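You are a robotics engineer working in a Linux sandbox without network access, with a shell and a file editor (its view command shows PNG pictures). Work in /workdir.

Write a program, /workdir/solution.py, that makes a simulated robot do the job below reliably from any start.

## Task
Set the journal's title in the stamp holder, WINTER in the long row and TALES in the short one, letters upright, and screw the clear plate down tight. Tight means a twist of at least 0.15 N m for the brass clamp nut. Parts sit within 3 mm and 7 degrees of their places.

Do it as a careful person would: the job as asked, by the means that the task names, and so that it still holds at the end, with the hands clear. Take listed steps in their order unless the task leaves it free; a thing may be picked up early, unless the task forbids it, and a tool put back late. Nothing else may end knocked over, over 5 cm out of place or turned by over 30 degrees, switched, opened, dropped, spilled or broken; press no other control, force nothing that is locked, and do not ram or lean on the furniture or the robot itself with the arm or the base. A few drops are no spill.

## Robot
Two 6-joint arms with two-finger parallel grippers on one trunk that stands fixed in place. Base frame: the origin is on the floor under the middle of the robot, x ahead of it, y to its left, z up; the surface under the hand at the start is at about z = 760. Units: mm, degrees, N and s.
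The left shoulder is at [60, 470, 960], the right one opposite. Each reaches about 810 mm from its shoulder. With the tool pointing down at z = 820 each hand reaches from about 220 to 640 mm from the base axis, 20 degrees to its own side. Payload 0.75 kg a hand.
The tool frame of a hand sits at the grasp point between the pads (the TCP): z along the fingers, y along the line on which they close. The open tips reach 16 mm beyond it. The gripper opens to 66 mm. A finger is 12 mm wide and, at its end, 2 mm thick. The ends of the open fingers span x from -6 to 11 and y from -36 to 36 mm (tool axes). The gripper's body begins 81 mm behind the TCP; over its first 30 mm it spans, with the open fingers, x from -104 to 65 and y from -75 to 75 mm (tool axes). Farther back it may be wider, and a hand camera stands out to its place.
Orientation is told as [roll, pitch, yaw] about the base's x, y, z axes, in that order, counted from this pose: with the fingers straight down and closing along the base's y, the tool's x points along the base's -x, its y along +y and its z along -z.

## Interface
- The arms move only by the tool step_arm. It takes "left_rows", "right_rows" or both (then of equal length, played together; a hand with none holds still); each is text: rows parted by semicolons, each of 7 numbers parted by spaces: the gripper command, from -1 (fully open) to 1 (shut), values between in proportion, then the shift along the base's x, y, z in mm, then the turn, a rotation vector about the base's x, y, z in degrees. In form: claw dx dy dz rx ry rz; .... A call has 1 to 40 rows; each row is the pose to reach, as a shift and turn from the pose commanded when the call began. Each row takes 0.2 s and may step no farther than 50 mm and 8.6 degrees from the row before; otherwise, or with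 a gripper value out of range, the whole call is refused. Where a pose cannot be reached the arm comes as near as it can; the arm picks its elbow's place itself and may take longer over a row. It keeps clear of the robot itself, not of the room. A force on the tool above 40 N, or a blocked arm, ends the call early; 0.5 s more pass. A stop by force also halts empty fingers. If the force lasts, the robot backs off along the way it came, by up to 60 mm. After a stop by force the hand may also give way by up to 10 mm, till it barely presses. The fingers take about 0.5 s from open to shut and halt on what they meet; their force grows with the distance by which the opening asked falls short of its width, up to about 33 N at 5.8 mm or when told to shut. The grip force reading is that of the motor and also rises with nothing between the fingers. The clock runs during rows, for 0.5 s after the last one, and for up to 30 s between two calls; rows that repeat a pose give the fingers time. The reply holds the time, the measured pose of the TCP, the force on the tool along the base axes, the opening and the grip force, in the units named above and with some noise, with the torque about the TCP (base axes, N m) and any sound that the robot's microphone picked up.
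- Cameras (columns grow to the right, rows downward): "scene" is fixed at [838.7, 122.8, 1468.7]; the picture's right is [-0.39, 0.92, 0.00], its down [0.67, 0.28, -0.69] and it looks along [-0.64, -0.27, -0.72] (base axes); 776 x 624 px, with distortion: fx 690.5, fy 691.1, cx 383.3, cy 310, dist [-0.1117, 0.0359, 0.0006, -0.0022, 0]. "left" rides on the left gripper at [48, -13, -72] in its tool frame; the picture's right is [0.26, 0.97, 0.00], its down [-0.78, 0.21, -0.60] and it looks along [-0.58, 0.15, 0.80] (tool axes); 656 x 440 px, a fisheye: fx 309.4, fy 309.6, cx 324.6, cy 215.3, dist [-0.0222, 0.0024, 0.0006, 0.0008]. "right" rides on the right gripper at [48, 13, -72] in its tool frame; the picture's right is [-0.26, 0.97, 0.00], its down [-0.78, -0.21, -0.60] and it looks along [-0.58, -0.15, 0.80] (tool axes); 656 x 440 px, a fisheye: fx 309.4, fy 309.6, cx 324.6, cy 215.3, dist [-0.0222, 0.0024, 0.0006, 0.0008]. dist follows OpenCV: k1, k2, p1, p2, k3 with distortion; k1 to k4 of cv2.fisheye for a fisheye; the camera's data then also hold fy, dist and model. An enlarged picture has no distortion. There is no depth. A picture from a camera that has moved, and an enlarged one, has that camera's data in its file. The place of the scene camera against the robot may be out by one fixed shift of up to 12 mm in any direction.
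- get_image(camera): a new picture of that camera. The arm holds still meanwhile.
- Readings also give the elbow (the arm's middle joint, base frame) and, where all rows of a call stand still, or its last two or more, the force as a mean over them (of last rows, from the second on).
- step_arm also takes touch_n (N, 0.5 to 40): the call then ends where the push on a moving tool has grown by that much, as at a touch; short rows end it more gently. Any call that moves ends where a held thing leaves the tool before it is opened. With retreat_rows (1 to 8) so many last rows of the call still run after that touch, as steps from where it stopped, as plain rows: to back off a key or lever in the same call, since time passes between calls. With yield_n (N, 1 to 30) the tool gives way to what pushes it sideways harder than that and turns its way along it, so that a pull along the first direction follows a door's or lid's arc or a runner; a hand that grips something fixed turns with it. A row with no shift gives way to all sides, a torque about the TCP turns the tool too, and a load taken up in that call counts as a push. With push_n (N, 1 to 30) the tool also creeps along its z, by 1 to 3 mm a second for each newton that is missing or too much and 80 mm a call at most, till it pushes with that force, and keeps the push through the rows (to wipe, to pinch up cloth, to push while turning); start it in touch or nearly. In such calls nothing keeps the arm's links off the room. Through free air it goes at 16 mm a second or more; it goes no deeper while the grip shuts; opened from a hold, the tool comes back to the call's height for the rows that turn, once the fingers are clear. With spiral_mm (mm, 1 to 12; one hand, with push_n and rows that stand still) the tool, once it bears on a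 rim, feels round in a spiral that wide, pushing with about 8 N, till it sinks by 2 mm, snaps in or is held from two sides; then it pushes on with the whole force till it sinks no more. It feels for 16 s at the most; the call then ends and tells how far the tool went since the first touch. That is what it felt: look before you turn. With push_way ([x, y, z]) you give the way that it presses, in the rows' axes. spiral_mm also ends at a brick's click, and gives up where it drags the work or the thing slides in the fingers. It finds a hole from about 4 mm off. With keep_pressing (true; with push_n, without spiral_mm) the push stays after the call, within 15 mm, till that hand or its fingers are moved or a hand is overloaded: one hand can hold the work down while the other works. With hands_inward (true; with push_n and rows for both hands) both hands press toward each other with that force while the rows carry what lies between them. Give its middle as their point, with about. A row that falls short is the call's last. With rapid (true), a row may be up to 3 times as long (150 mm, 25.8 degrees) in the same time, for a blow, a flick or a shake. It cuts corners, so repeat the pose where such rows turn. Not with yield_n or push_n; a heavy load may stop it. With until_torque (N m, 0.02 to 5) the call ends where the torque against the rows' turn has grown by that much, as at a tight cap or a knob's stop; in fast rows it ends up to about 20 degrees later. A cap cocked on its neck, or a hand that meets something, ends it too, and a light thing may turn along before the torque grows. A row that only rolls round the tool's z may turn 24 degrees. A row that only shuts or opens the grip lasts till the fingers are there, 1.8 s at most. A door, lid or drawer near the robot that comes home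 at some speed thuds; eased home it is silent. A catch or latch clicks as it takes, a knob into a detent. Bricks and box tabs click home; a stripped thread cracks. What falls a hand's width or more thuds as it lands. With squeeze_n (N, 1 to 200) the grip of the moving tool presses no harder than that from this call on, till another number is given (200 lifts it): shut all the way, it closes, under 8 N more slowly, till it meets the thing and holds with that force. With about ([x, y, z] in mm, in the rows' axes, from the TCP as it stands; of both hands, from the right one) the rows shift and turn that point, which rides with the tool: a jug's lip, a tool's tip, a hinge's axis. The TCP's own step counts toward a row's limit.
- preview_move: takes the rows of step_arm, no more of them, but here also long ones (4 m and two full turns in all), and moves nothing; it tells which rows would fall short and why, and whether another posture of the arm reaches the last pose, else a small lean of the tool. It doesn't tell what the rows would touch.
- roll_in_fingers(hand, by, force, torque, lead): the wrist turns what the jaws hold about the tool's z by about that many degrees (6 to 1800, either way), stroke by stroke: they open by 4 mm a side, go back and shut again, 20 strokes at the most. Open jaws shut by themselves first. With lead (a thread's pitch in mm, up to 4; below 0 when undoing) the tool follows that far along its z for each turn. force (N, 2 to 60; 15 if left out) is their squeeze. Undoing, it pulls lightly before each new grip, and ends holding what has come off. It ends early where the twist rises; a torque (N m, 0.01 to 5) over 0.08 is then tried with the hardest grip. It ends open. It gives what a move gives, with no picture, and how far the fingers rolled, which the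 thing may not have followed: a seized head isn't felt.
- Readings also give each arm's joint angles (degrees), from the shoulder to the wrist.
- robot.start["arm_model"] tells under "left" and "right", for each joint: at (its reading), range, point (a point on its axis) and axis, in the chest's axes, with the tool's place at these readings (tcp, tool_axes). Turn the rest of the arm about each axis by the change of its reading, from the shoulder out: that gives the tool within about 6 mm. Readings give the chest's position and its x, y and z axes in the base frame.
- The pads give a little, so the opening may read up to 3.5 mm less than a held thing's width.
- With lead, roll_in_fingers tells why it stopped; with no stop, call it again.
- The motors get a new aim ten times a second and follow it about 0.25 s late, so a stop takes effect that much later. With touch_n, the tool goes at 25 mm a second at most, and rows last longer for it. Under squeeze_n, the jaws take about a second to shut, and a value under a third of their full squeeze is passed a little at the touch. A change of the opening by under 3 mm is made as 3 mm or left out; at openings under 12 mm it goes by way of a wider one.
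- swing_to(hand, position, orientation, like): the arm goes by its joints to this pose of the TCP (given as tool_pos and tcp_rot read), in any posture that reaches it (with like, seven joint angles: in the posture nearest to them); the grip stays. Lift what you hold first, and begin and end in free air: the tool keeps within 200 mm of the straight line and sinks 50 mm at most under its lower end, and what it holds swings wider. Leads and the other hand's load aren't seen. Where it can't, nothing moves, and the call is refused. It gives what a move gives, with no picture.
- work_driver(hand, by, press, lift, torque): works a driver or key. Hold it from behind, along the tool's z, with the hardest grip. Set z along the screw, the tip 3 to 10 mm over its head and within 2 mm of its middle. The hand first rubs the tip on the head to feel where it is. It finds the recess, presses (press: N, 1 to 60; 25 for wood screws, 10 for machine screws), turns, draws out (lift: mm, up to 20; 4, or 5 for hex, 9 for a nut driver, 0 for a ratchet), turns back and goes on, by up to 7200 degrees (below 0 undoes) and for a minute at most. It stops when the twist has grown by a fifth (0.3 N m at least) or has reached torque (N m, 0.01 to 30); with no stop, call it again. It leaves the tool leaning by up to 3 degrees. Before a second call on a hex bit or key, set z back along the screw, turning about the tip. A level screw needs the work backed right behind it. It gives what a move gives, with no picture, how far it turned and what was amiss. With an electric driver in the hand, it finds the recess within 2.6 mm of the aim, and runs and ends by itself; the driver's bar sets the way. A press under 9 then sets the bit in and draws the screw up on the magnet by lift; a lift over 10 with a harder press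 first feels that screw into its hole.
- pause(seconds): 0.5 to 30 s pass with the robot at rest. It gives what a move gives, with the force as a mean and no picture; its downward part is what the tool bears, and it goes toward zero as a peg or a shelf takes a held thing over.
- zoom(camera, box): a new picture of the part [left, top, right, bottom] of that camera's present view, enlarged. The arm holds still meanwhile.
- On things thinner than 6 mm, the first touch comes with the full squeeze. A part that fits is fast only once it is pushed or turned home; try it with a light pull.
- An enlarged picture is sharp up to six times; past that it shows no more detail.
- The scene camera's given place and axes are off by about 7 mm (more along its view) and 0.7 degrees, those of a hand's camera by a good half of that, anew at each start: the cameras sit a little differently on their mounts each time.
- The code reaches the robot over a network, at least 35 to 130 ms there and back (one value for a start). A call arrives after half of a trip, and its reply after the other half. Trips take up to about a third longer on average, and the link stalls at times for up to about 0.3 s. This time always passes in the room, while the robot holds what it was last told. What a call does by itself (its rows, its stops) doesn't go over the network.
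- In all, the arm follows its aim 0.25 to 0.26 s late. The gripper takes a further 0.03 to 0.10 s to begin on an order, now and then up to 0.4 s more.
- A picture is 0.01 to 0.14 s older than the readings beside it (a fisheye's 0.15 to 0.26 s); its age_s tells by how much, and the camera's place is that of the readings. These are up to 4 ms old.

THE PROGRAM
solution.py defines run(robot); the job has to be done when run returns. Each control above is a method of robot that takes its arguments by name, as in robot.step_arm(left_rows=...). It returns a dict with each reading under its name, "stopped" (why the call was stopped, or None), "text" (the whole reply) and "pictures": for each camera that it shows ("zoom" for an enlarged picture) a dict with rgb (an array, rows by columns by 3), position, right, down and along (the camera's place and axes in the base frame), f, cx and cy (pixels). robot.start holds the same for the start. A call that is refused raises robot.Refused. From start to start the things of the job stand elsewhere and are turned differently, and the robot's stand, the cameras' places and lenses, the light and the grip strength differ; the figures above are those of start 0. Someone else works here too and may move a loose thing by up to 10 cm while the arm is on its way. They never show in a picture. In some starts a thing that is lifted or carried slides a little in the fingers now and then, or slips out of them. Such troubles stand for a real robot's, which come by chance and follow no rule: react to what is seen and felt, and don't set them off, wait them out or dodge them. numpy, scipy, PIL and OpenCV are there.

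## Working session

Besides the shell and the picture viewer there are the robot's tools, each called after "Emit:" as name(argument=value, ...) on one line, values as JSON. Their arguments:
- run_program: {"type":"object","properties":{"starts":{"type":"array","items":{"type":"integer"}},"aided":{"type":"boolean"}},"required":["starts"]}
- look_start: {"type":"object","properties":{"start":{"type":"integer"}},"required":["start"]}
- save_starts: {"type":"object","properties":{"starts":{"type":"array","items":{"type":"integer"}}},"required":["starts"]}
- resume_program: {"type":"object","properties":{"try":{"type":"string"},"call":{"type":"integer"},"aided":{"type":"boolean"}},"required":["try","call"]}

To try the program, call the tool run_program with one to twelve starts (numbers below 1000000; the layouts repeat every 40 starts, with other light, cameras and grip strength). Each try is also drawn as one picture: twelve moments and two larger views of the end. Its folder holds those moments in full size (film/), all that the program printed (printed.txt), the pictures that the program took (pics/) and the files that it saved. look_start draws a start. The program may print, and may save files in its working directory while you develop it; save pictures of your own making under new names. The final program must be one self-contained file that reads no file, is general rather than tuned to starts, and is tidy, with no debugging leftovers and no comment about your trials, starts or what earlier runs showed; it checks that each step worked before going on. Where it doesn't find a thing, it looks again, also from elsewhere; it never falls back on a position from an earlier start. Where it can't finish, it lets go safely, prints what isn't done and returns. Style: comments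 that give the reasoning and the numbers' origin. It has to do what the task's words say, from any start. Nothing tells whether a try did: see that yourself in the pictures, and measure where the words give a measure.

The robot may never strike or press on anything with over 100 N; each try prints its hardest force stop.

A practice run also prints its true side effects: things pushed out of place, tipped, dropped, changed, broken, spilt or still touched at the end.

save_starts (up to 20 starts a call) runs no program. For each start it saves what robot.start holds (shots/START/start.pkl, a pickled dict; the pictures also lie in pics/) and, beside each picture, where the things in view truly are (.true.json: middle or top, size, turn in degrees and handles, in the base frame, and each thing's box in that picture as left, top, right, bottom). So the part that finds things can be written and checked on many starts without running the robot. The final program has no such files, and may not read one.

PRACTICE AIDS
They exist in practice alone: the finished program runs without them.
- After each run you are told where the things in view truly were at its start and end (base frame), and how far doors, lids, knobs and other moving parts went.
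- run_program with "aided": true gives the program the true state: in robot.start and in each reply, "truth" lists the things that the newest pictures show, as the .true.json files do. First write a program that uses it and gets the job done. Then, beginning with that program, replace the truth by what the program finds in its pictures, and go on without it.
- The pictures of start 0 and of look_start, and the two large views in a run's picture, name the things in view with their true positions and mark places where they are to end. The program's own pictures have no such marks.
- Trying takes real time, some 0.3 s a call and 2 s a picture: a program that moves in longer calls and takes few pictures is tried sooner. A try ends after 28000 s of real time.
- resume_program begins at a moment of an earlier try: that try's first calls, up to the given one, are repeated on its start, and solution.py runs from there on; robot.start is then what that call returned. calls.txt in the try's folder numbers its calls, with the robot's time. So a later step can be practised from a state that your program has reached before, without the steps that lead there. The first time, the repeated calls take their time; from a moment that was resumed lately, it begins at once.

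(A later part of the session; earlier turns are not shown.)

```bash
cd /workdir; cat src/a_base.py src/b_view.py
```

```text
"""Set WINTER / TALES in the stamp holder and screw the clear plate down.

The arms' readings are out by several degrees, so both arms first calibrate
themselves on pictures of the table. From then on everything is measured with
the hand cameras, right before it is touched. Lengths are in mm, angles in
degrees, and a pose is a 4 x 4 matrix in the base frame.
"""
import contextlib
import copy
import functools
import itertools

import cv2
import numpy as np
from scipy.optimize import least_squares
from scipy.spatial.transform import Rotation

TABLE = 760.0                       # height of the table, from the task


class Trouble(Exception):
    """A step did not work out; the message says what was seen or felt."""


# ---------------------------------------------------------------- geometry

def turn(vector):
    return Rotation.from_rotvec(np.radians(vector)).as_matrix()


def turn_of(rotation):
    return np.degrees(Rotation.from_matrix(rotation).as_rotvec())


def about(axis, angle):
    """Rotation about the x (0), y (1) or z (2) axis."""
    i, j = (axis + 1) % 3, (axis + 2) % 3
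    rotation = np.eye(3)
    rotation[i, i] = rotation[j, j] = np.cos(np.radians(angle))
    rotation[j, i] = np.sin(np.radians(angle))
    rotation[i, j] = -rotation[j, i]
    return rotation


def pose(position=(0, 0, 0), rotation=np.eye(3)):
    matrix = np.eye(4)
    matrix[:3, :3], matrix[:3, 3] = rotation, position
    return matrix


def flat(x, y, z, yaw):
    return pose((x, y, z), about(2, yaw))


def raised(frame, height):
    return pose((0, 0, height)) @ frame


def inverse(frame):
    return pose(-frame[:3, :3].T @ frame[:3, 3], frame[:3, :3].T)


def at(frame, points):
    return np.asarray(points, float) @ frame[:3, :3].T + frame[:3, 3]


def length(vector):
    return np.linalg.norm(vector, axis=-1)


def unit(vector):
    return vector / (length(vector)[..., None] + 1e-12)


def angle_of(y, x):
    return np.degrees(np.arctan2(y, x))


def arc_of(cosine):
    return np.degrees(np.arccos(np.clip(cosine, -1, 1)))


def yaw_of(frame):
    return angle_of(frame[1, 0], frame[0, 0])


def wrapped(angle, period=360):
    return (angle + period / 2) % period - period / 2


def apart(a, b):
    """Distance of two poses, as seen from above."""
    return length(a[:2, 3] - b[:2, 3])


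def corners(xs, ys, zs):
    return np.array(list(itertools.product(xs, ys, zs)), float)
# ---------------------------------------------------------------- pictures

# Channels of a picture. The colour ones are log ratios, so that shadows and
# exposure drop out and a colour cast is a mere offset. Against the table, wood
# reads 0.5 in WARM, the stamps' rubber 0.8 in RED and brass 0.3 in YELLOW. TINT is
# RED smoothed and amplified, so that the clear plate takes 0.3 and more off it.
LIGHT, WARM, RED, YELLOW, TINT = range(5)


def sample(image, pixels, outside=0):
    grid = pixels.reshape(-1, pixels.shape[-2], 2).astype(np.float32)
    values = cv2.remap(image, grid, None, cv2.INTER_LINEAR,
                       borderMode=cv2.BORDER_CONSTANT, borderValue=outside)
    return values.reshape(pixels.shape[:-1])


def disc(radius):
    return cv2.getStructuringElement(cv2.MORPH_ELLIPSE, (2 * int(radius) + 1,) * 2)


@functools.lru_cache(maxsize=4)
def channels_of(view):
    # The offset of 12 grey levels keeps grain in dark parts out of the ratios.
    r, g, b = cv2.split(cv2.GaussianBlur(view.rgb.astype(np.float32), (0, 0), 0.8) + 12)
    warm, red = np.log(r / b), np.log(r / g)
    # Wood is 2.2 times as WARM as it is RED, so it drops out of YELLOW.
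    return (r + g + b) / 3, warm, red, warm - 2.2 * red, 4 * cv2.GaussianBlur(red, (0, 0), 2)


class View:
    """An enlarged (so undistorted) hand picture and the place of its camera."""

    channels = property(channels_of)

    def __init__(self, picture, arm):
        self.rgb, self.f = picture["rgb"], picture["f"]
        self.centre = np.array([picture["cx"], picture["cy"]])
        self.arm, self.joints, self.width = arm, arm.joints, arm.width
        self.place()

    def place(self, tool=None):
        """Takes the camera's place from the arm's present calibration."""
        self.tool = self.arm.tool_at(self.joints) if tool is None else tool
        self.camera = self.tool @ self.arm.mount
        self.eye = self.camera[:3, 3]
        self.hidden = self.mask([at(self.tool, part) for part in finger_hulls(self.width)], 3)

    def unmasked(self):
        """The same view, for a held thing, which may lie in front of the fingers."""
        view = copy.copy(self)
        view.hidden = np.zeros_like(self.hidden)
        return view

    def depth(self, points):
        return (points - self.eye) @ self.camera[:3, 2]

    def pixels(self, points):
        local = (points - self.eye) @ self.camera[:3, :3]
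        return self.centre + self.f * local[..., :2] / np.maximum(local[..., 2:], 1)

    def rays(self, pixels):
        """Lines of sight in the camera's own axes."""
        slope = (np.asarray(pixels, float) - self.centre) / self.f
        return np.concatenate([slope, np.ones_like(slope[..., :1])], -1)

    def on_level(self, pixels, height):
        return meet_level(self.camera, self.rays(pixels), height)

    def shows(self, points):
        return sample(self.hidden, self.pixels(points), 1) == 0

    def values(self, channel, points):
        return sample(self.channels[channel], self.pixels(points))

    def blobs(self, mask, least):
        """The pixels (column, row) of each connected part of a mask outside the fingers."""
        _, parts, stats, _ = cv2.connectedComponentsWithStats(np.uint8(mask & (self.hidden == 0)))
        return [np.argwhere(parts[y:y + h, x:x + w] == part)[:, ::-1] + (x, y)
                for part, (x, y, w, h, area) in enumerate(stats) if part and area >= least]

    def mask(self, bodies, grow=0):
        """The pixels covered by convex bodies, each given by its corners."""
        mask = np.zeros(self.rgb.shape[:2], np.uint8)
        for points in bodies:
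            sixteenths = np.clip(self.pixels(points) * 16, -2e5, 2e5).round().astype(np.int32)
            cv2.fillConvexPoly(mask, cv2.convexHull(sixteenths), 1, cv2.LINE_8, 4)
        return cv2.dilate(mask, disc(grow))


def meet_level(camera, rays, height):
    rays = rays @ camera[:3, :3].T
    return camera[:3, 3] + rays * (height - camera[2, 3]) / np.minimum(rays[..., 2:], -0.05)


def level_grid(middle, half, step, height):
    """Points of a level square; x runs along the columns and y along the rows."""
    steps = np.arange(-half, half + step / 2, step)
    return np.stack(np.broadcast_arrays(middle[0] + steps, middle[1] + steps[:, None], height), -1)


# An edge model is a table of sample points on an object. Its columns: the point,
# the edge's direction, the side on which the channel is higher (zeros: either
# side), the channel.

def edge(start, end, higher, channel, step=1.5, trim=1.0):
    start, end = np.asarray(start, float), np.asarray(end, float)
    span, along = length(end - start), unit(end - start)
    count = int(max(0, span - 2 * trim) / step) + 1
    stations = np.linspace(trim, span - trim, count) if count > 1 else np.array([span / 2])
    return np.c_[start + stations[:, None] * along, np.tile(np.r_[along, higher, channel], (count, 1))]


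def outline(view, frame, body, channel, sign=1, step=1.5):
    """The silhouette of a convex body; sign tells if the channel is higher inside."""
    hull = cv2.convexHull(view.pixels(at(frame, body)).astype(np.float32), returnPoints=False)[:, 0]
    eye, rows = at(inverse(frame), view.eye), []
    for a, b in zip(body[hull], body[np.roll(hull, 1)]):
        inward = unit(np.cross(a - eye, b - eye))
        inward *= np.sign(inward @ (body.mean(0) - eye))
        rows.append(edge(a, b, sign * inward, channel, step, trim=min(1, length(a - b) / 2)))
    return np.vstack(rows)


def project_edges(view, frame, edges):
    """Pixels of the sample points, and their normals toward the higher side."""
    pixels = view.pixels(at(frame, edges[:, :3]))
    along, higher = (view.pixels(at(frame, edges[:, :3] + 0.1 * edges[:, i:i + 3])) - pixels
                     for i in (3, 6))
    normals = unit(along)[:, ::-1] * (1, -1)
    return pixels, normals * np.where(np.sum(higher * normals, 1) < 0, -1, 1)[:, None]


def find_edges(view, frame, edges, reach, hidden):
    """Looks along each normal, up to reach pixels, for the step in the channel.

    Returns the steps' pixels, the normals, weights (0 where there is no step),
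    and which points are in view at all.
    """
    pixels, normals = project_edges(view, frame, edges)
    shifts = np.arange(-reach - 2, reach + 3)
    across = pixels[:, None] + normals[:, None] * shifts[:, None]
    profiles = np.zeros(across.shape[:2], np.float32)
    for channel in np.unique(edges[:, 9]).astype(int):
        rows = edges[:, 9] == channel
        beside = 1.5 * normals[rows, None, ::-1] * (1, -1)
        values = sum(sample(view.channels[channel], across[rows] + k * beside) for k in (-1, 0, 1)) / 3
        profiles[rows] = values / (values.mean(1, keepdims=True) + 1) if channel == LIGHT else values
    slopes = profiles[:, 2:] - profiles[:, :-2]
    slopes = np.where(edges[:, 6:9].any(1)[:, None], slopes, abs(slopes))
    blind = cv2.dilate(sample(hidden, across, 1), np.ones((1, 5), np.uint8))[:, 2:-2] > 0
    before, middle, after = slopes[:, :-2], slopes[:, 1:-1], slopes[:, 2:]
    # 0.04 is about three times the grain's share in a slope.
    peaks = (middle >= before) & (middle > after) & (middle > 0.04) & ~blind
    merit = peaks * np.sqrt(abs(middle)) * np.exp(-0.7 * (shifts[2:-2] / reach) ** 2)
    best = np.arange(len(edges)), merit.argmax(1)
    a, b, c = before[best], middle[best], after[best]
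    shift = best[1] - reach + peaks[best] * 0.5 * (a - c) / np.minimum(a - 2 * b + c, -1e-6)
    seen = ~blind[:, reach] & (view.depth(at(frame, edges[:, :3])) > 15)
    return pixels + normals * shift[:, None], normals, seen * peaks[best] * np.clip(b / 0.16, 0, 1), seen


def fit(views, frame, model, slack, reaches, covers=()):
    """Moves a pose till the model's edges lie on those in the views.

    model(view, pose) gives the edges, slack how far each of the three shifts and
    three turns (object axes) may be expected to go, reaches the search ranges in
    mm, one per round, and covers any bodies that hide part of the object.
    Returns the pose, the share of edge points that fit, and their number.
    """
    start, stiffness = frame, 1 / np.square(slack)
    hiddens = [view.hidden | view.mask(covers, 2) for view in views]
    for reach in reaches:
        sightings = []
        for view, hidden in zip(views, hiddens):
            edges = model(view, frame)
            pixels = max(2, round(reach * view.f / length(frame[:3, 3] - view.eye)))
            sightings.append((view, edges[:, :3], pixels, *find_edges(view, frame, edges, pixels, hidden)))
        for iteration in range(4):
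            back = inverse(frame) @ start
            matrix, pull = np.diag(stiffness), stiffness * np.r_[back[:3, 3], turn_of(back[:3, :3])]
            fitting = visible = 0
            for view, points, pixels, targets, normals, weights, seen in sightings:
                local = at(inverse(view.camera) @ frame, points)
                misses = np.sum((targets - view.pixels(at(frame, points))) * normals, 1)
                slopes = np.c_[normals, -np.sum(normals * local[:, :2], 1) / local[:, 2]]
                slopes = slopes * view.f / local[:, 2:] @ view.camera[:3, :3].T @ frame[:3, :3]
                slopes = np.c_[slopes, np.radians(np.cross(points, slopes))]
                trust = 0.5 * weights / (1 + (misses / max(0.7, pixels / (2 + iteration))) ** 2) ** 2
                matrix, pull = matrix + slopes.T * trust @ slopes, pull + slopes.T @ (trust * misses)
                fitting, visible = fitting + np.sum((weights > 0) & (abs(misses) < 1.6)), visible + seen.sum()
            change = np.linalg.solve(matrix, pull)
            frame = frame @ pose(change[:3], turn(change[3:]))
    return frame, fitting / max(visible, 1), fitting


def plan_view(views, middle, half, step, height):
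    """The views merged into one picture from above, of things at that height.

    Returns its grid of points, its LIGHT, WARM and RED (0 on the table),
    and where anything was seen. The steepest view of a spot counts most.
    """
    grid = level_grid(middle, half, step, height)
    maps, weights = np.zeros((3, *grid.shape[:2])), np.zeros(grid.shape[:2])
    for view in views:
        weight = view.shows(grid) * (view.depth(grid) > 15) * unit(view.eye - grid)[..., 2] ** 20
        light = np.log(np.maximum(view.values(LIGHT, grid), 12) / np.percentile(view.channels[LIGHT], 80))
        maps += weight * np.array([light] + [view.values(channel, grid) - view.arm.cast[channel]
                                             for channel in (WARM, RED)])
        weights += weight
    return grid, (maps / np.maximum(weights, 1e-12)).astype(np.float32), weights > 1e-4


def best_match(grid, maps, pattern, half, yaws, method=cv2.TM_CCOEFF_NORMED):
    """Where a pattern correlates best with maps from above, as (pose, correlation).

    pattern(x, y) gives one array per map, for points up to half from its middle.
    """
    step = grid[0, 1, 0] - grid[0, 0, 0]
    margin = round(half / step)
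    patch = level_grid((0, 0), margin * step, step, 0.0)
    padded = [np.pad(values, margin) for values in maps]
    # A faint chequer gives blank parts a defined (and low) correlation.
    padded = [np.float32(values + 0.02 * (np.indices(values.shape).sum(0) % 2)) for values in padded]
    best = None, -1
    for yaw in yaws:
        x, y, _ = np.moveaxis(patch @ about(2, yaw), -1, 0)
        scores = np.mean([cv2.matchTemplate(values, np.float32(template), method)
                          for values, template in zip(padded, pattern(x, y))], 0)
        place = np.unravel_index(scores.argmax(), scores.shape)
        if scores[place] > best[1]:
            best = flat(*grid[place], yaw), scores[place]
    return best


def within(x, y, half_x, half_y):
    return (abs(x) < half_x) & (abs(y) < half_y)
```

```bash
cd /workdir; cat src/c1_labels.py src/c2_holder.py src/c3_parts.py
```

```text
# ---------------------------------------------------------------- stamps

# A stamp is 14 x 14 x 42 mm. Its frame is in the middle of the label on its top,
# x to the letter's right, y to its head.
STAMP = corners((-7, 7), (-7, 7), (-42, 0))
WOOD = corners((-7, 7), (-7, 7), (-38, 0))
RUBBER = corners((-6, 6), (-6, 6), (-42, -38))
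LABEL = 6.1                         # half the label's width, measured
TURNABLE = "HINOS"                  # letters that read the same upside down
# Outlines of the printed letters, traced in sixtieths of LABEL; a hole follows "|".
GLYPHS = {
    "A": "-40,-41 -24,-41 -17,-20 16,-20 24,-41 40,-41 9,41 -10,41 | -13,-7 12,-7 0,30",
    "D": "-35,41 -35,-41 0,-41 14,-38 24,-32 33,-21 38,-2 36,14 30,27 21,35 10,40 | -19,28 "
         "2,28 13,24 20,14 22,1 20,-12 14,-22 4,-28 -19,-28",
    "E": "-31,41 -31,-41 34,-41 34,-28 -15,-28 -15,-6 28,-6 28,7 -15,7 -15,28 31,28 31,41",
    "H": "-34,41 -34,-41 -18,-41 -18,-6 18,-6 18,-41 34,-41 34,41 18,41 18,8 -18,8 -18,41",
    "I": "-9,41 -9,-41 8,-41 8,41",
    "L": "-28,41 -28,-41 32,-41 32,-28 -12,-28 -12,41",
    "N": "-35,41 -35,-41 -21,-41 -21,22 15,-41 34,-41 34,41 20,41 20,-22 -16,41",
    "O": "0,40 -16,37 -29,29 -37,16 -39,0 -36,-17 -28,-30 -16,-37 0,-40 15,-37 28,-29 36,-16 "
         "39,0 36,16 28,29 15,37 | 0,28 12,25 20,15 23,0 20,-15 12,-25 0,-28 -13,-25 -21,-15 "
         "-24,0 -21,15 -13,25",
    "P": "-32,41 -32,-41 -16,-41 -16,-12 7,-12 20,-8 30,-1 35,14 32,28 23,37 8,41 | -16,28 "
         "5,28 14,26 18,15 15,5 6,1 -16,1",
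    "R": "-35,41 -35,-41 -20,-41 -20,-10 2,-10 19,-41 37,-41 17,-7 29,1 35,16 31,31 21,38 8,41 "
         "| -20,28 6,28 15,25 19,16 16,7 7,3 -20,3",
    "S": "-24,35 -30,28 -32,16 -29,7 -19,0 13,-9 18,-15 17,-24 6,-30 -11,-28 -20,-18 -35,-20 "
         "-27,-34 -11,-41 10,-41 22,-36 30,-29 34,-18 30,-5 20,3 -12,12 -17,19 -12,28 0,30 "
         "10,28 16,20 31,23 25,35 12,41 -8,41",
    "T": "-35,41 -35,28 -9,28 -9,-41 8,-41 8,28 34,28 34,41",
    "W": "-41,30 -26,-31 -12,-31 0,16 11,-31 25,-31 41,30 30,30 18,-17 6,30 -6,30 -19,-17 "
         "-30,30",
}


def ring(points, sign, channel, step):
    """Edges round a level loop about the origin; sign tells if the channel is higher inside."""
    return np.vstack([edge(a, b, -sign * unit((a + b) * (1, 1, 0)), channel, step, min(0.6, length(a - b) / 2))
                      for a, b in zip(points, np.roll(points, -1, 0))])


def label_picture(letter):
    """Paper (1) and ink (0), at 16 pixels a millimetre."""
    loops = [np.array([point.split(",") for point in loop.split()], float) * LABEL / 60
             for loop in GLYPHS[letter].split("|")]
    sixteenths = [((loop * 16 + 159.5) * 16).round().astype(np.int32) for loop in loops]
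    picture = cv2.fillPoly(np.ones((320, 320), np.float32), sixteenths, 0, cv2.LINE_8, 4)
    return cv2.GaussianBlur(picture, (0, 0), 4)


def label_border(view, frame):
    """Colour tells paper from wood in any light, but is blurred: it serves only from close by."""
    close = view.f / length(frame[:3, 3] - view.eye) > 5.5
    return BORDERS[WARM if close else LIGHT]


SQUARE = np.array([(-1.0, -1, 0), (1, -1, 0), (1, 1, 0), (-1, 1, 0)])
BORDERS = {LIGHT: ring(LABEL * SQUARE, 1, LIGHT, 0.5), WARM: ring(LABEL * SQUARE, -1, WARM, 0.5)}
LABEL_PICTURES = {letter: label_picture(letter) for letter in GLYPHS}
LABEL_GRID = level_grid((0, 0), 5.2, 0.4, 0.0)


def printed(letter, points):
    return sample(LABEL_PICTURES[letter], points[..., :2] * 16 + 159.5)


def normalised(values):
    values = values.ravel() - values.mean()
    return values / (length(values) + 1e-9)


def ink_moments(points):
    """The ink's middle, and its size as a share of a typical letter's (3.2 mm rms)."""
    middle = points.mean(0)
    return middle, np.sqrt(np.mean(length(points - middle) ** 2)) / 3.2


def letter_bank():
    """Every letter at every sixth degree, centred and scaled by its ink."""
    keys, patterns, fine = [], [], level_grid((0, 0), 5, 0.1, 0.0)
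    for letter in GLYPHS:
        middle, size = ink_moments(fine[printed(letter, fine) < 0.5])
        for yaw in range(0, 360, 6):
            keys.append((yaw, middle, size))
            patterns.append(normalised(printed(letter, middle + size * LABEL_GRID @ about(2, yaw))))
    return keys, np.array(patterns)


BANK_KEYS, BANK_PATTERNS = letter_bank()
SQUARE_KEYS = list(itertools.product(GLYPHS, range(0, 360, 90)))
SQUARE_PATTERNS = np.array([normalised(printed(letter, LABEL_GRID @ about(2, yaw)))
                            for letter, yaw in SQUARE_KEYS])


def ink_map(view, distance):
    """Brightness as a share of that round about (strokes are under 3.5 mm wide): no shadows."""
    light = view.channels[LIGHT]
    return light / cv2.morphologyEx(light, cv2.MORPH_CLOSE, disc(1.75 * view.f / distance))


def read_square(view, ink, frame):
    """What a label at that pose shows, as (likeness, letter, the letter's turn on it)."""
    scores = SQUARE_PATTERNS @ normalised(sample(ink, view.pixels(at(frame, LABEL_GRID))))
    return scores.max(), *SQUARE_KEYS[scores.argmax()]


def standing_stamps(view):
    """The upright stamps in a view, as (letter, pose, merit). A label's size gives its height."""
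    height, found = TABLE + 46, []
    ink = ink_map(view, view.eye[2] - height)
    for pixels in view.blobs(ink < 0.62, 20):
        middle, size = ink_moments(view.on_level(pixels, height))
        # Beyond a slant of 42 degrees a label on a stamp's side would pass for its top.
        if not 0.6 < size < 1.5 or arc_of(unit(view.eye - middle)[2]) > 42:
            continue
        scores = BANK_PATTERNS @ normalised(sample(ink, view.pixels(middle + size * LABEL_GRID)))
        for index in np.argsort(-scores)[:8]:
            if scores[index] < 0.65:
                break
            yaw, glyph_middle, glyph_size = BANK_KEYS[index]
            guess = flat(*view.eye + (middle - view.eye) * glyph_size / size, yaw) @ pose(-glyph_middle)
            frame, share, count = fit([view], guess, label_border, (3, 3, 20, 0.1, 0.1, 20),
                                      (0.8, 0.8, 0.4))
            likeness, letter, turned = read_square(view, ink, frame)
            # True readings have a likeness of 0.9 and more.
            if likeness > 0.85 and share > 0.7 and count > 65:
                # A stamp stands on the table (42), the rack (58) or something between.
                if 35 < frame[2, 3] - TABLE < 64:
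                    found.append((letter, flat(*frame[:3, 3], yaw_of(frame) + turned), count))
                break
    return found


def lying(x, y, z, yaw):
    """The pose of a stamp that lies with its middle there and its top toward the yaw."""
    return flat(x, y, z, yaw) @ pose((21, 0, 0), about(1, 90))


def is_lying(frame):
    return frame[2, 2] < 0.5


def middle_of(frame):
    return at(frame, (0, 0, -21))


def lying_edges(view, frame):
    return np.vstack([outline(view, frame, np.vstack([WOOD, RUBBER]), WARM, step=1.2),
                      outline(view, frame, RUBBER, RED, step=1.2)])


def lying_stamps(view, standing):
    """The stamps on their side in a view, as (None, pose, merit): each has a red end."""
    found, covers = [], [at(frame, STAMP) for frame in standing]
    scale = view.f / (view.eye[2] - TABLE)
    red = (view.channels[RED] > view.arm.cast[RED] + 0.55) & (view.mask(covers, 2.5 * scale) == 0)
    for pixels in view.blobs(red, 6 * scale ** 2):
        foot, size = ink_moments(view.on_level(pixels, TABLE + 10))
        if size > 2.5 or length(foot - view.eye) > 330:
            continue
        best = None, 0, 0
        for yaw in range(0, 360, 15):
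            guess = lying(*foot[:2], TABLE + 7, yaw) @ pose((0, 0, 19))
            # Only where the body would lie on something of wood's colour.
            if np.median(view.values(WARM, at(guess, corners([-7], (-4, 0, 4), (-34, -27, -20))))) \
                    > view.arm.cast[WARM] + 0.25:
                best = max(best, fit([view], guess, lying_edges, (8, 6, 6, 12, 0.1, 0.1),
                                     (4, 3, 1.5, 0.6), covers), key=lambda result: result[2])
        frame, share, count = best
        if share > 0.6 and count > 60 and 2 < middle_of(frame)[2] - TABLE < 38:
            found.append((None, lying(*middle_of(frame), angle_of(frame[1, 2], frame[0, 2])), count))
    return found


def held_stamp(view, expected):
    """The pose of the stamp in the fingers, by its label, or None.

    Between the pads it can only slide in their plane and swing about their line.
    """
    view, ink = view.unmasked(), ink_map(view, length(expected[:3, 3] - view.eye))
    pinch = view.tool @ pose(PINCH)
    guesses = [pinch @ pose((x, 0, z), about(1, swing)) @ inverse(pinch) @ expected
               for x in range(-9, 10) for z in range(-9, 13, 3) for swing in range(-32, 33, 8)]
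    guesses.sort(key=lambda guess: -read_square(view, ink, guess)[0])
    slack = np.r_[3, 3, 3, 1.5 + 15 * abs(view.tool[:3, 1] @ expected[:3, :3])]
    for guess in guesses[:6]:
        frame, share, _ = fit([view], guess, label_border, slack, (1.0, 0.6, 0.3))
        if share > 0.8 and read_square(view, ink, frame)[0] > 0.85:
            return frame
    return None
# ---------------------------------------------------------------- the holder

# The holder's frame lies on the table under its middle, x in reading direction and
# y toward the long row, at the back. All sizes are measured on its pictures.
PITCH, ROW, POCKET = 17.1, 18.0, 7.3       # pocket spacing, rows' offset, half a pocket
FLOOR, RAILS, STUD_TOP = 8.0, 26.0, 67.5
STUD_X = 75.0
TYPE_HIGH, PLATE_HIGH, NUT_HIGH = 50.0, 56.0, 70.0     # tops of the parts in their places
TITLE = [(letter, (index - (len(word) - 1) / 2) * PITCH, y)
         for word, y in (("WINTER", ROW), ("TALES", -ROW)) for index, letter in enumerate(word)]
STUDS = [corners((x - 3, x + 3), (-3, 3), (6, STUD_TOP)) for x in (-STUD_X, STUD_X)]
HOLDER = [corners((-95, 95), (-45, 45), (0, 8)), corners((-62, 62), (-34, 34), (0, RAILS))] + STUDS


def holder_creases():
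    """Edges of the chamfers round the pockets; the channel column numbers their kinds."""
    rows = []
    for kind, (y, z) in enumerate([(34, 24.5), (32.5, 26), (26.8, 26), (25.3, 24.5), (10.7, 24.5), (9.2, 26)]):
        for side in (0, 1):
            line = (-1) ** side * y
            rows.append(edge((-60, line, z), (60, line, z), (0, 1, 0), 2 * kind + side, 3))
    for kind, (x, z) in enumerate([(POCKET, 23.5), (-POCKET, 23.5), (8.5, 24.7), (-8.5, 24.7)]):
        for _, middle, y in TITLE:
            rows.append(edge((middle + x, y - 6, z), (middle + x, y + 6, z), (1, 0, 0), 12 + kind, 2))
    for kind, (x, z) in enumerate([(62, 23.5), (-62, 23.5), (60.8, 24.7), (-60.8, 24.7)]):
        for y in (ROW, -ROW):
            rows.append(edge((x, y - 6, z), (x, y + 6, z), (1, 0, 0), 16 + kind, 1))
    return np.vstack(rows)


CREASES = holder_creases()


def holder_pattern(x, y):
    """Dark pockets in a brown block on a grey base."""
    block, base = within(x, y, 62, 34), within(x, y, 95, 45)
    pockets = sum(within(x - px, y - py, POCKET, POCKET) for _, px, py in TITLE)
    return -0.3 * base - 0.4 * block - 0.6 * pockets, 0.5 * block - 0.15 * base


def spot_holder(views, middle, half):
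    grid, maps, _ = plan_view(views, middle, half, 2.0, TABLE + RAILS - 4)
    frame, score = best_match(grid, maps[:2], holder_pattern, 100, range(0, 360, 4))
    return raised(frame, 4 - RAILS), score


def holder_under(stamps):
    """The holder's pose if three or more of the stamps stand as in the title, else None."""
    best = []
    for stamp, (letter, x, y), yaw in itertools.product(stamps, TITLE, (0, 180)):
        if stamp.letter == letter:
            frame = stamp.frame @ flat(0, 0, 0, yaw) @ pose((-x, -y, -TYPE_HIGH))
            best = max(best, [((x, y, TYPE_HIGH), other.frame[:3, 3]) for letter, x, y in TITLE for other in stamps
                              if other.letter == letter and apart(frame @ pose((x, y, 0)), other.frame) < 7], key=len)
    if len(best) < 3:
        return None
    places, seen = np.array(best).swapaxes(0, 1)
    (x, y, _), (u, v, _) = (places - places.mean(0)).T, (seen - seen.mean(0)).T
    return flat(*seen.mean(0)[:2], TABLE + TYPE_HIGH, angle_of(x @ v - y @ u, x @ u + y @ v)) @ pose(-places.mean(0))


def best_move(score, reach, heights):
    """The move (x, y, z, yaw) of up to reach mm that scores highest; z only if heights is set."""
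    def best(move, *spans):
        return max((move + step for step in np.array(list(itertools.product(*spans)))), key=score)

    shifts, move = np.arange(-reach, reach + 0.1, 0.5), np.zeros(4)
    for _ in range(2):
        move = best(move, [0], shifts, [0], 0.7 * shifts)
        move = best(move, shifts, shifts, [0], [0])
    for step in (0.4, 0.4, 0.2, 0.2, 0.1, 0.1):
        near = np.array([-step, 0, step])
        move = best(move, near, near, 2 * near if heights else [0], near)
    return move


def fit_holder(views, frame, reach, title, covers):
    """Refines the holder's pose by its creases and by the part of the title that is set.

    Returns the pose, or None if the holder is not there.
    """
    bodies = [at(frame, stud) for stud in STUDS] + [at(frame, STAMP + (x, y, TYPE_HIGH)) for _, x, y in title]
    crease_sights, label_sights, grid = [], [], LABEL_GRID[::2, ::2]
    for view in views:
        hidden = view.hidden | view.mask(covers)
        pixels, normals = project_edges(view, frame, CREASES)
        shown = sample(cv2.dilate(hidden | view.mask(bodies), disc(8)), pixels[None], 1)[0] == 0
        if shown.any():
            crease_sights.append((view, np.log(view.channels[LIGHT]), CREASES[shown], normals[shown]))
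        for letter, x, y in title:
            points = grid + (x, y, TYPE_HIGH)
            if not sample(hidden, view.pixels(at(frame, points)), 1).any():
                label_sights.append((view, points, normalised(printed(letter, grid))))

    def contrast(moved):
        # Which side of a crease is brighter depends on the light, but is the same for
        # all creases of one kind. So slopes are summed by kind before their sign is dropped.
        total = 0
        for view, light, creases, normals in crease_sights:
            pixels = view.pixels(at(moved, creases[:, :3]))
            after, before = sample(light, np.array([pixels + normals, pixels - normals]))
            total += abs(np.bincount(creases[:, 9].astype(int), np.clip(after - before, -0.15, 0.15))).sum()
        return total / max(sum(len(sight[2]) for sight in crease_sights), 1)

    def likeness(moved):
        return sum(pattern @ normalised(view.values(LIGHT, at(moved, points)))
                   for view, points, pattern in label_sights) / max(len(label_sights), 2)

    def score(move):
        return 10 * contrast(frame @ flat(*move)) + likeness(frame @ flat(*move))

    found = frame @ flat(*best_move(score, reach, len(views) > 1))
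    NOTE("holder", contrast(found), likeness(found), len(label_sights), inverse(frame) @ found)
    # In place the contrast is about 0.1 and the likeness 0.9.
    return found if contrast(found) > 0.06 or likeness(found) > 0.7 else None
# ---------------------------------------------------------------- rack, plate and nuts

# Each has its frame in the middle of its top, x along its length. Sizes as measured.
RACK = corners((-88, 88), (-66, 66), (-16, 0))
PLATE = corners((-90, 90), (-27, 27), (-6, 0))
CIRCLE = np.array([about(2, angle)[:, 0] for angle in range(0, 360, 10)])
NUT = np.vstack([11.7 * CIRCLE, 11.7 * CIRCLE - (0, 0, 14)])
LEAD = 1.0                          # the thread's pitch
NUT_EDGES = np.vstack([ring(4.3 * CIRCLE, 0, LIGHT, 1), ring(11.8 * CIRCLE - (0, 0, 1), 1, YELLOW, 3)])


def find_rack(views, stamps):
    """The wooden slab round which most stamps stand."""
    middle = np.median([frame[:3, 3] for frame in stamps], 0)
    grid, maps, _ = plan_view(views, middle, 180, 2.0, TABLE + 16)
    frame, _ = best_match(grid, [np.clip(maps[WARM], 0, 0.35)], lambda x, y: [within(x, y, 88, 66)],
                              104, range(0, 180, 3))
    frame, share, _ = fit(views, frame, lambda view, frame: outline(view, frame, RACK, WARM, step=3),
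                          (4, 4, 0.1, 0.01, 0.01, 3), (5, 3, 1.5), [at(stamp, STAMP) for stamp in stamps])
    return frame if share > 0.5 else None


def plate_edges(view, frame):
    return outline(view, frame, PLATE, TINT, -1, 2)


def find_plate(views):
    """The plate, on the ribs of its board or flat on the table, by the step in tint round it."""
    def pattern(x, y):
        return np.gradient(cv2.GaussianBlur(np.float32(~within(x, y, 90, 27)), (0, 0), 0.8))

    fits = []
    for height in (TABLE + 19, TABLE + 3):
        grid, maps, _ = plan_view(views, (400, -300), 330, 2.0, height)
        # Stronger steps count no more than the plate's own, of 0.03 a cell.
        slopes = np.clip(np.gradient(maps[RED]), -0.03, 0.03)
        frame, _ = best_match(grid, slopes, pattern, 96, range(0, 180, 2), cv2.TM_CCORR)
        fits.append(fit(views, raised(frame, 3), plate_edges, (4, 4, 4, 0.1, 0.1, 3), (5, 3, 1.5, 0.7)))
    frame, share, _ = max(fits, key=lambda result: result[1])
    return frame if share > 0.5 else None


def nut_edges(view, frame):
    """The bore and the knurled rim of the top; the nut's side mirrors its surroundings."""
    return NUT_EDGES


def nuts_in(view):
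    """The nuts in a view, as (None, pose, merit)."""
    found, scale = [], view.f / (view.eye[2] - TABLE)
    brass = cv2.GaussianBlur(view.channels[YELLOW], (0, 0), 0.7 * scale) > view.arm.cast[YELLOW] + 0.2
    for pixels in view.blobs(brass, 150 * scale ** 2):
        # The top's size tells roughly how far away it is: it measures 2.7 in truth.
        middle, size = ink_moments(view.on_level(pixels, TABLE + 16))
        for distance in (2.7 / size, 1):
            guess = pose(view.eye + (middle - view.eye) * distance)
            frame, share, count = fit([view], guess, nut_edges, (6, 6, 8, 0.1, 0.1, 0.1), (4, 2, 1, 0.6))
            if share > 0.55 and count > 35:
                found.append((None, frame, count))
                break
    return found


def merged(sightings, spacing):
    """One (letter, pose) per thing: the best sighting, at the mean place of those near it."""
    things = []
    for letter, frame, _ in sorted(sightings, key=lambda sighting: -sighting[2]):
        if all(apart(frame, other) > spacing for _, other in things):
            places = [other[:3, 3] for name, other, _ in sightings if name == letter and apart(frame, other) < 6]
            things.append((letter, pose(np.mean(places, 0), frame[:3, :3])))
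    return things


def open_table(views):
    """Points of the table, each with its distance from anything that is not bare table."""
    grid, maps, seen = plan_view(views, (400, -100), 300, 2.0, TABLE)
    light, warm, red = (cv2.medianBlur(values, 5) for values in maps)
    # Shadows take less than 1 off the light; the robot's own stand is darker.
    bare = seen & (light > -1) & (abs(warm) < 0.2) & (abs(red) < 0.12)
    room = 2.0 * cv2.distanceTransform(np.pad(np.uint8(bare), 1), cv2.DIST_L2, 5)[1:-1, 1:-1]
    return grid[::8, ::8].reshape(-1, 3), room[::8, ::8].ravel()
```

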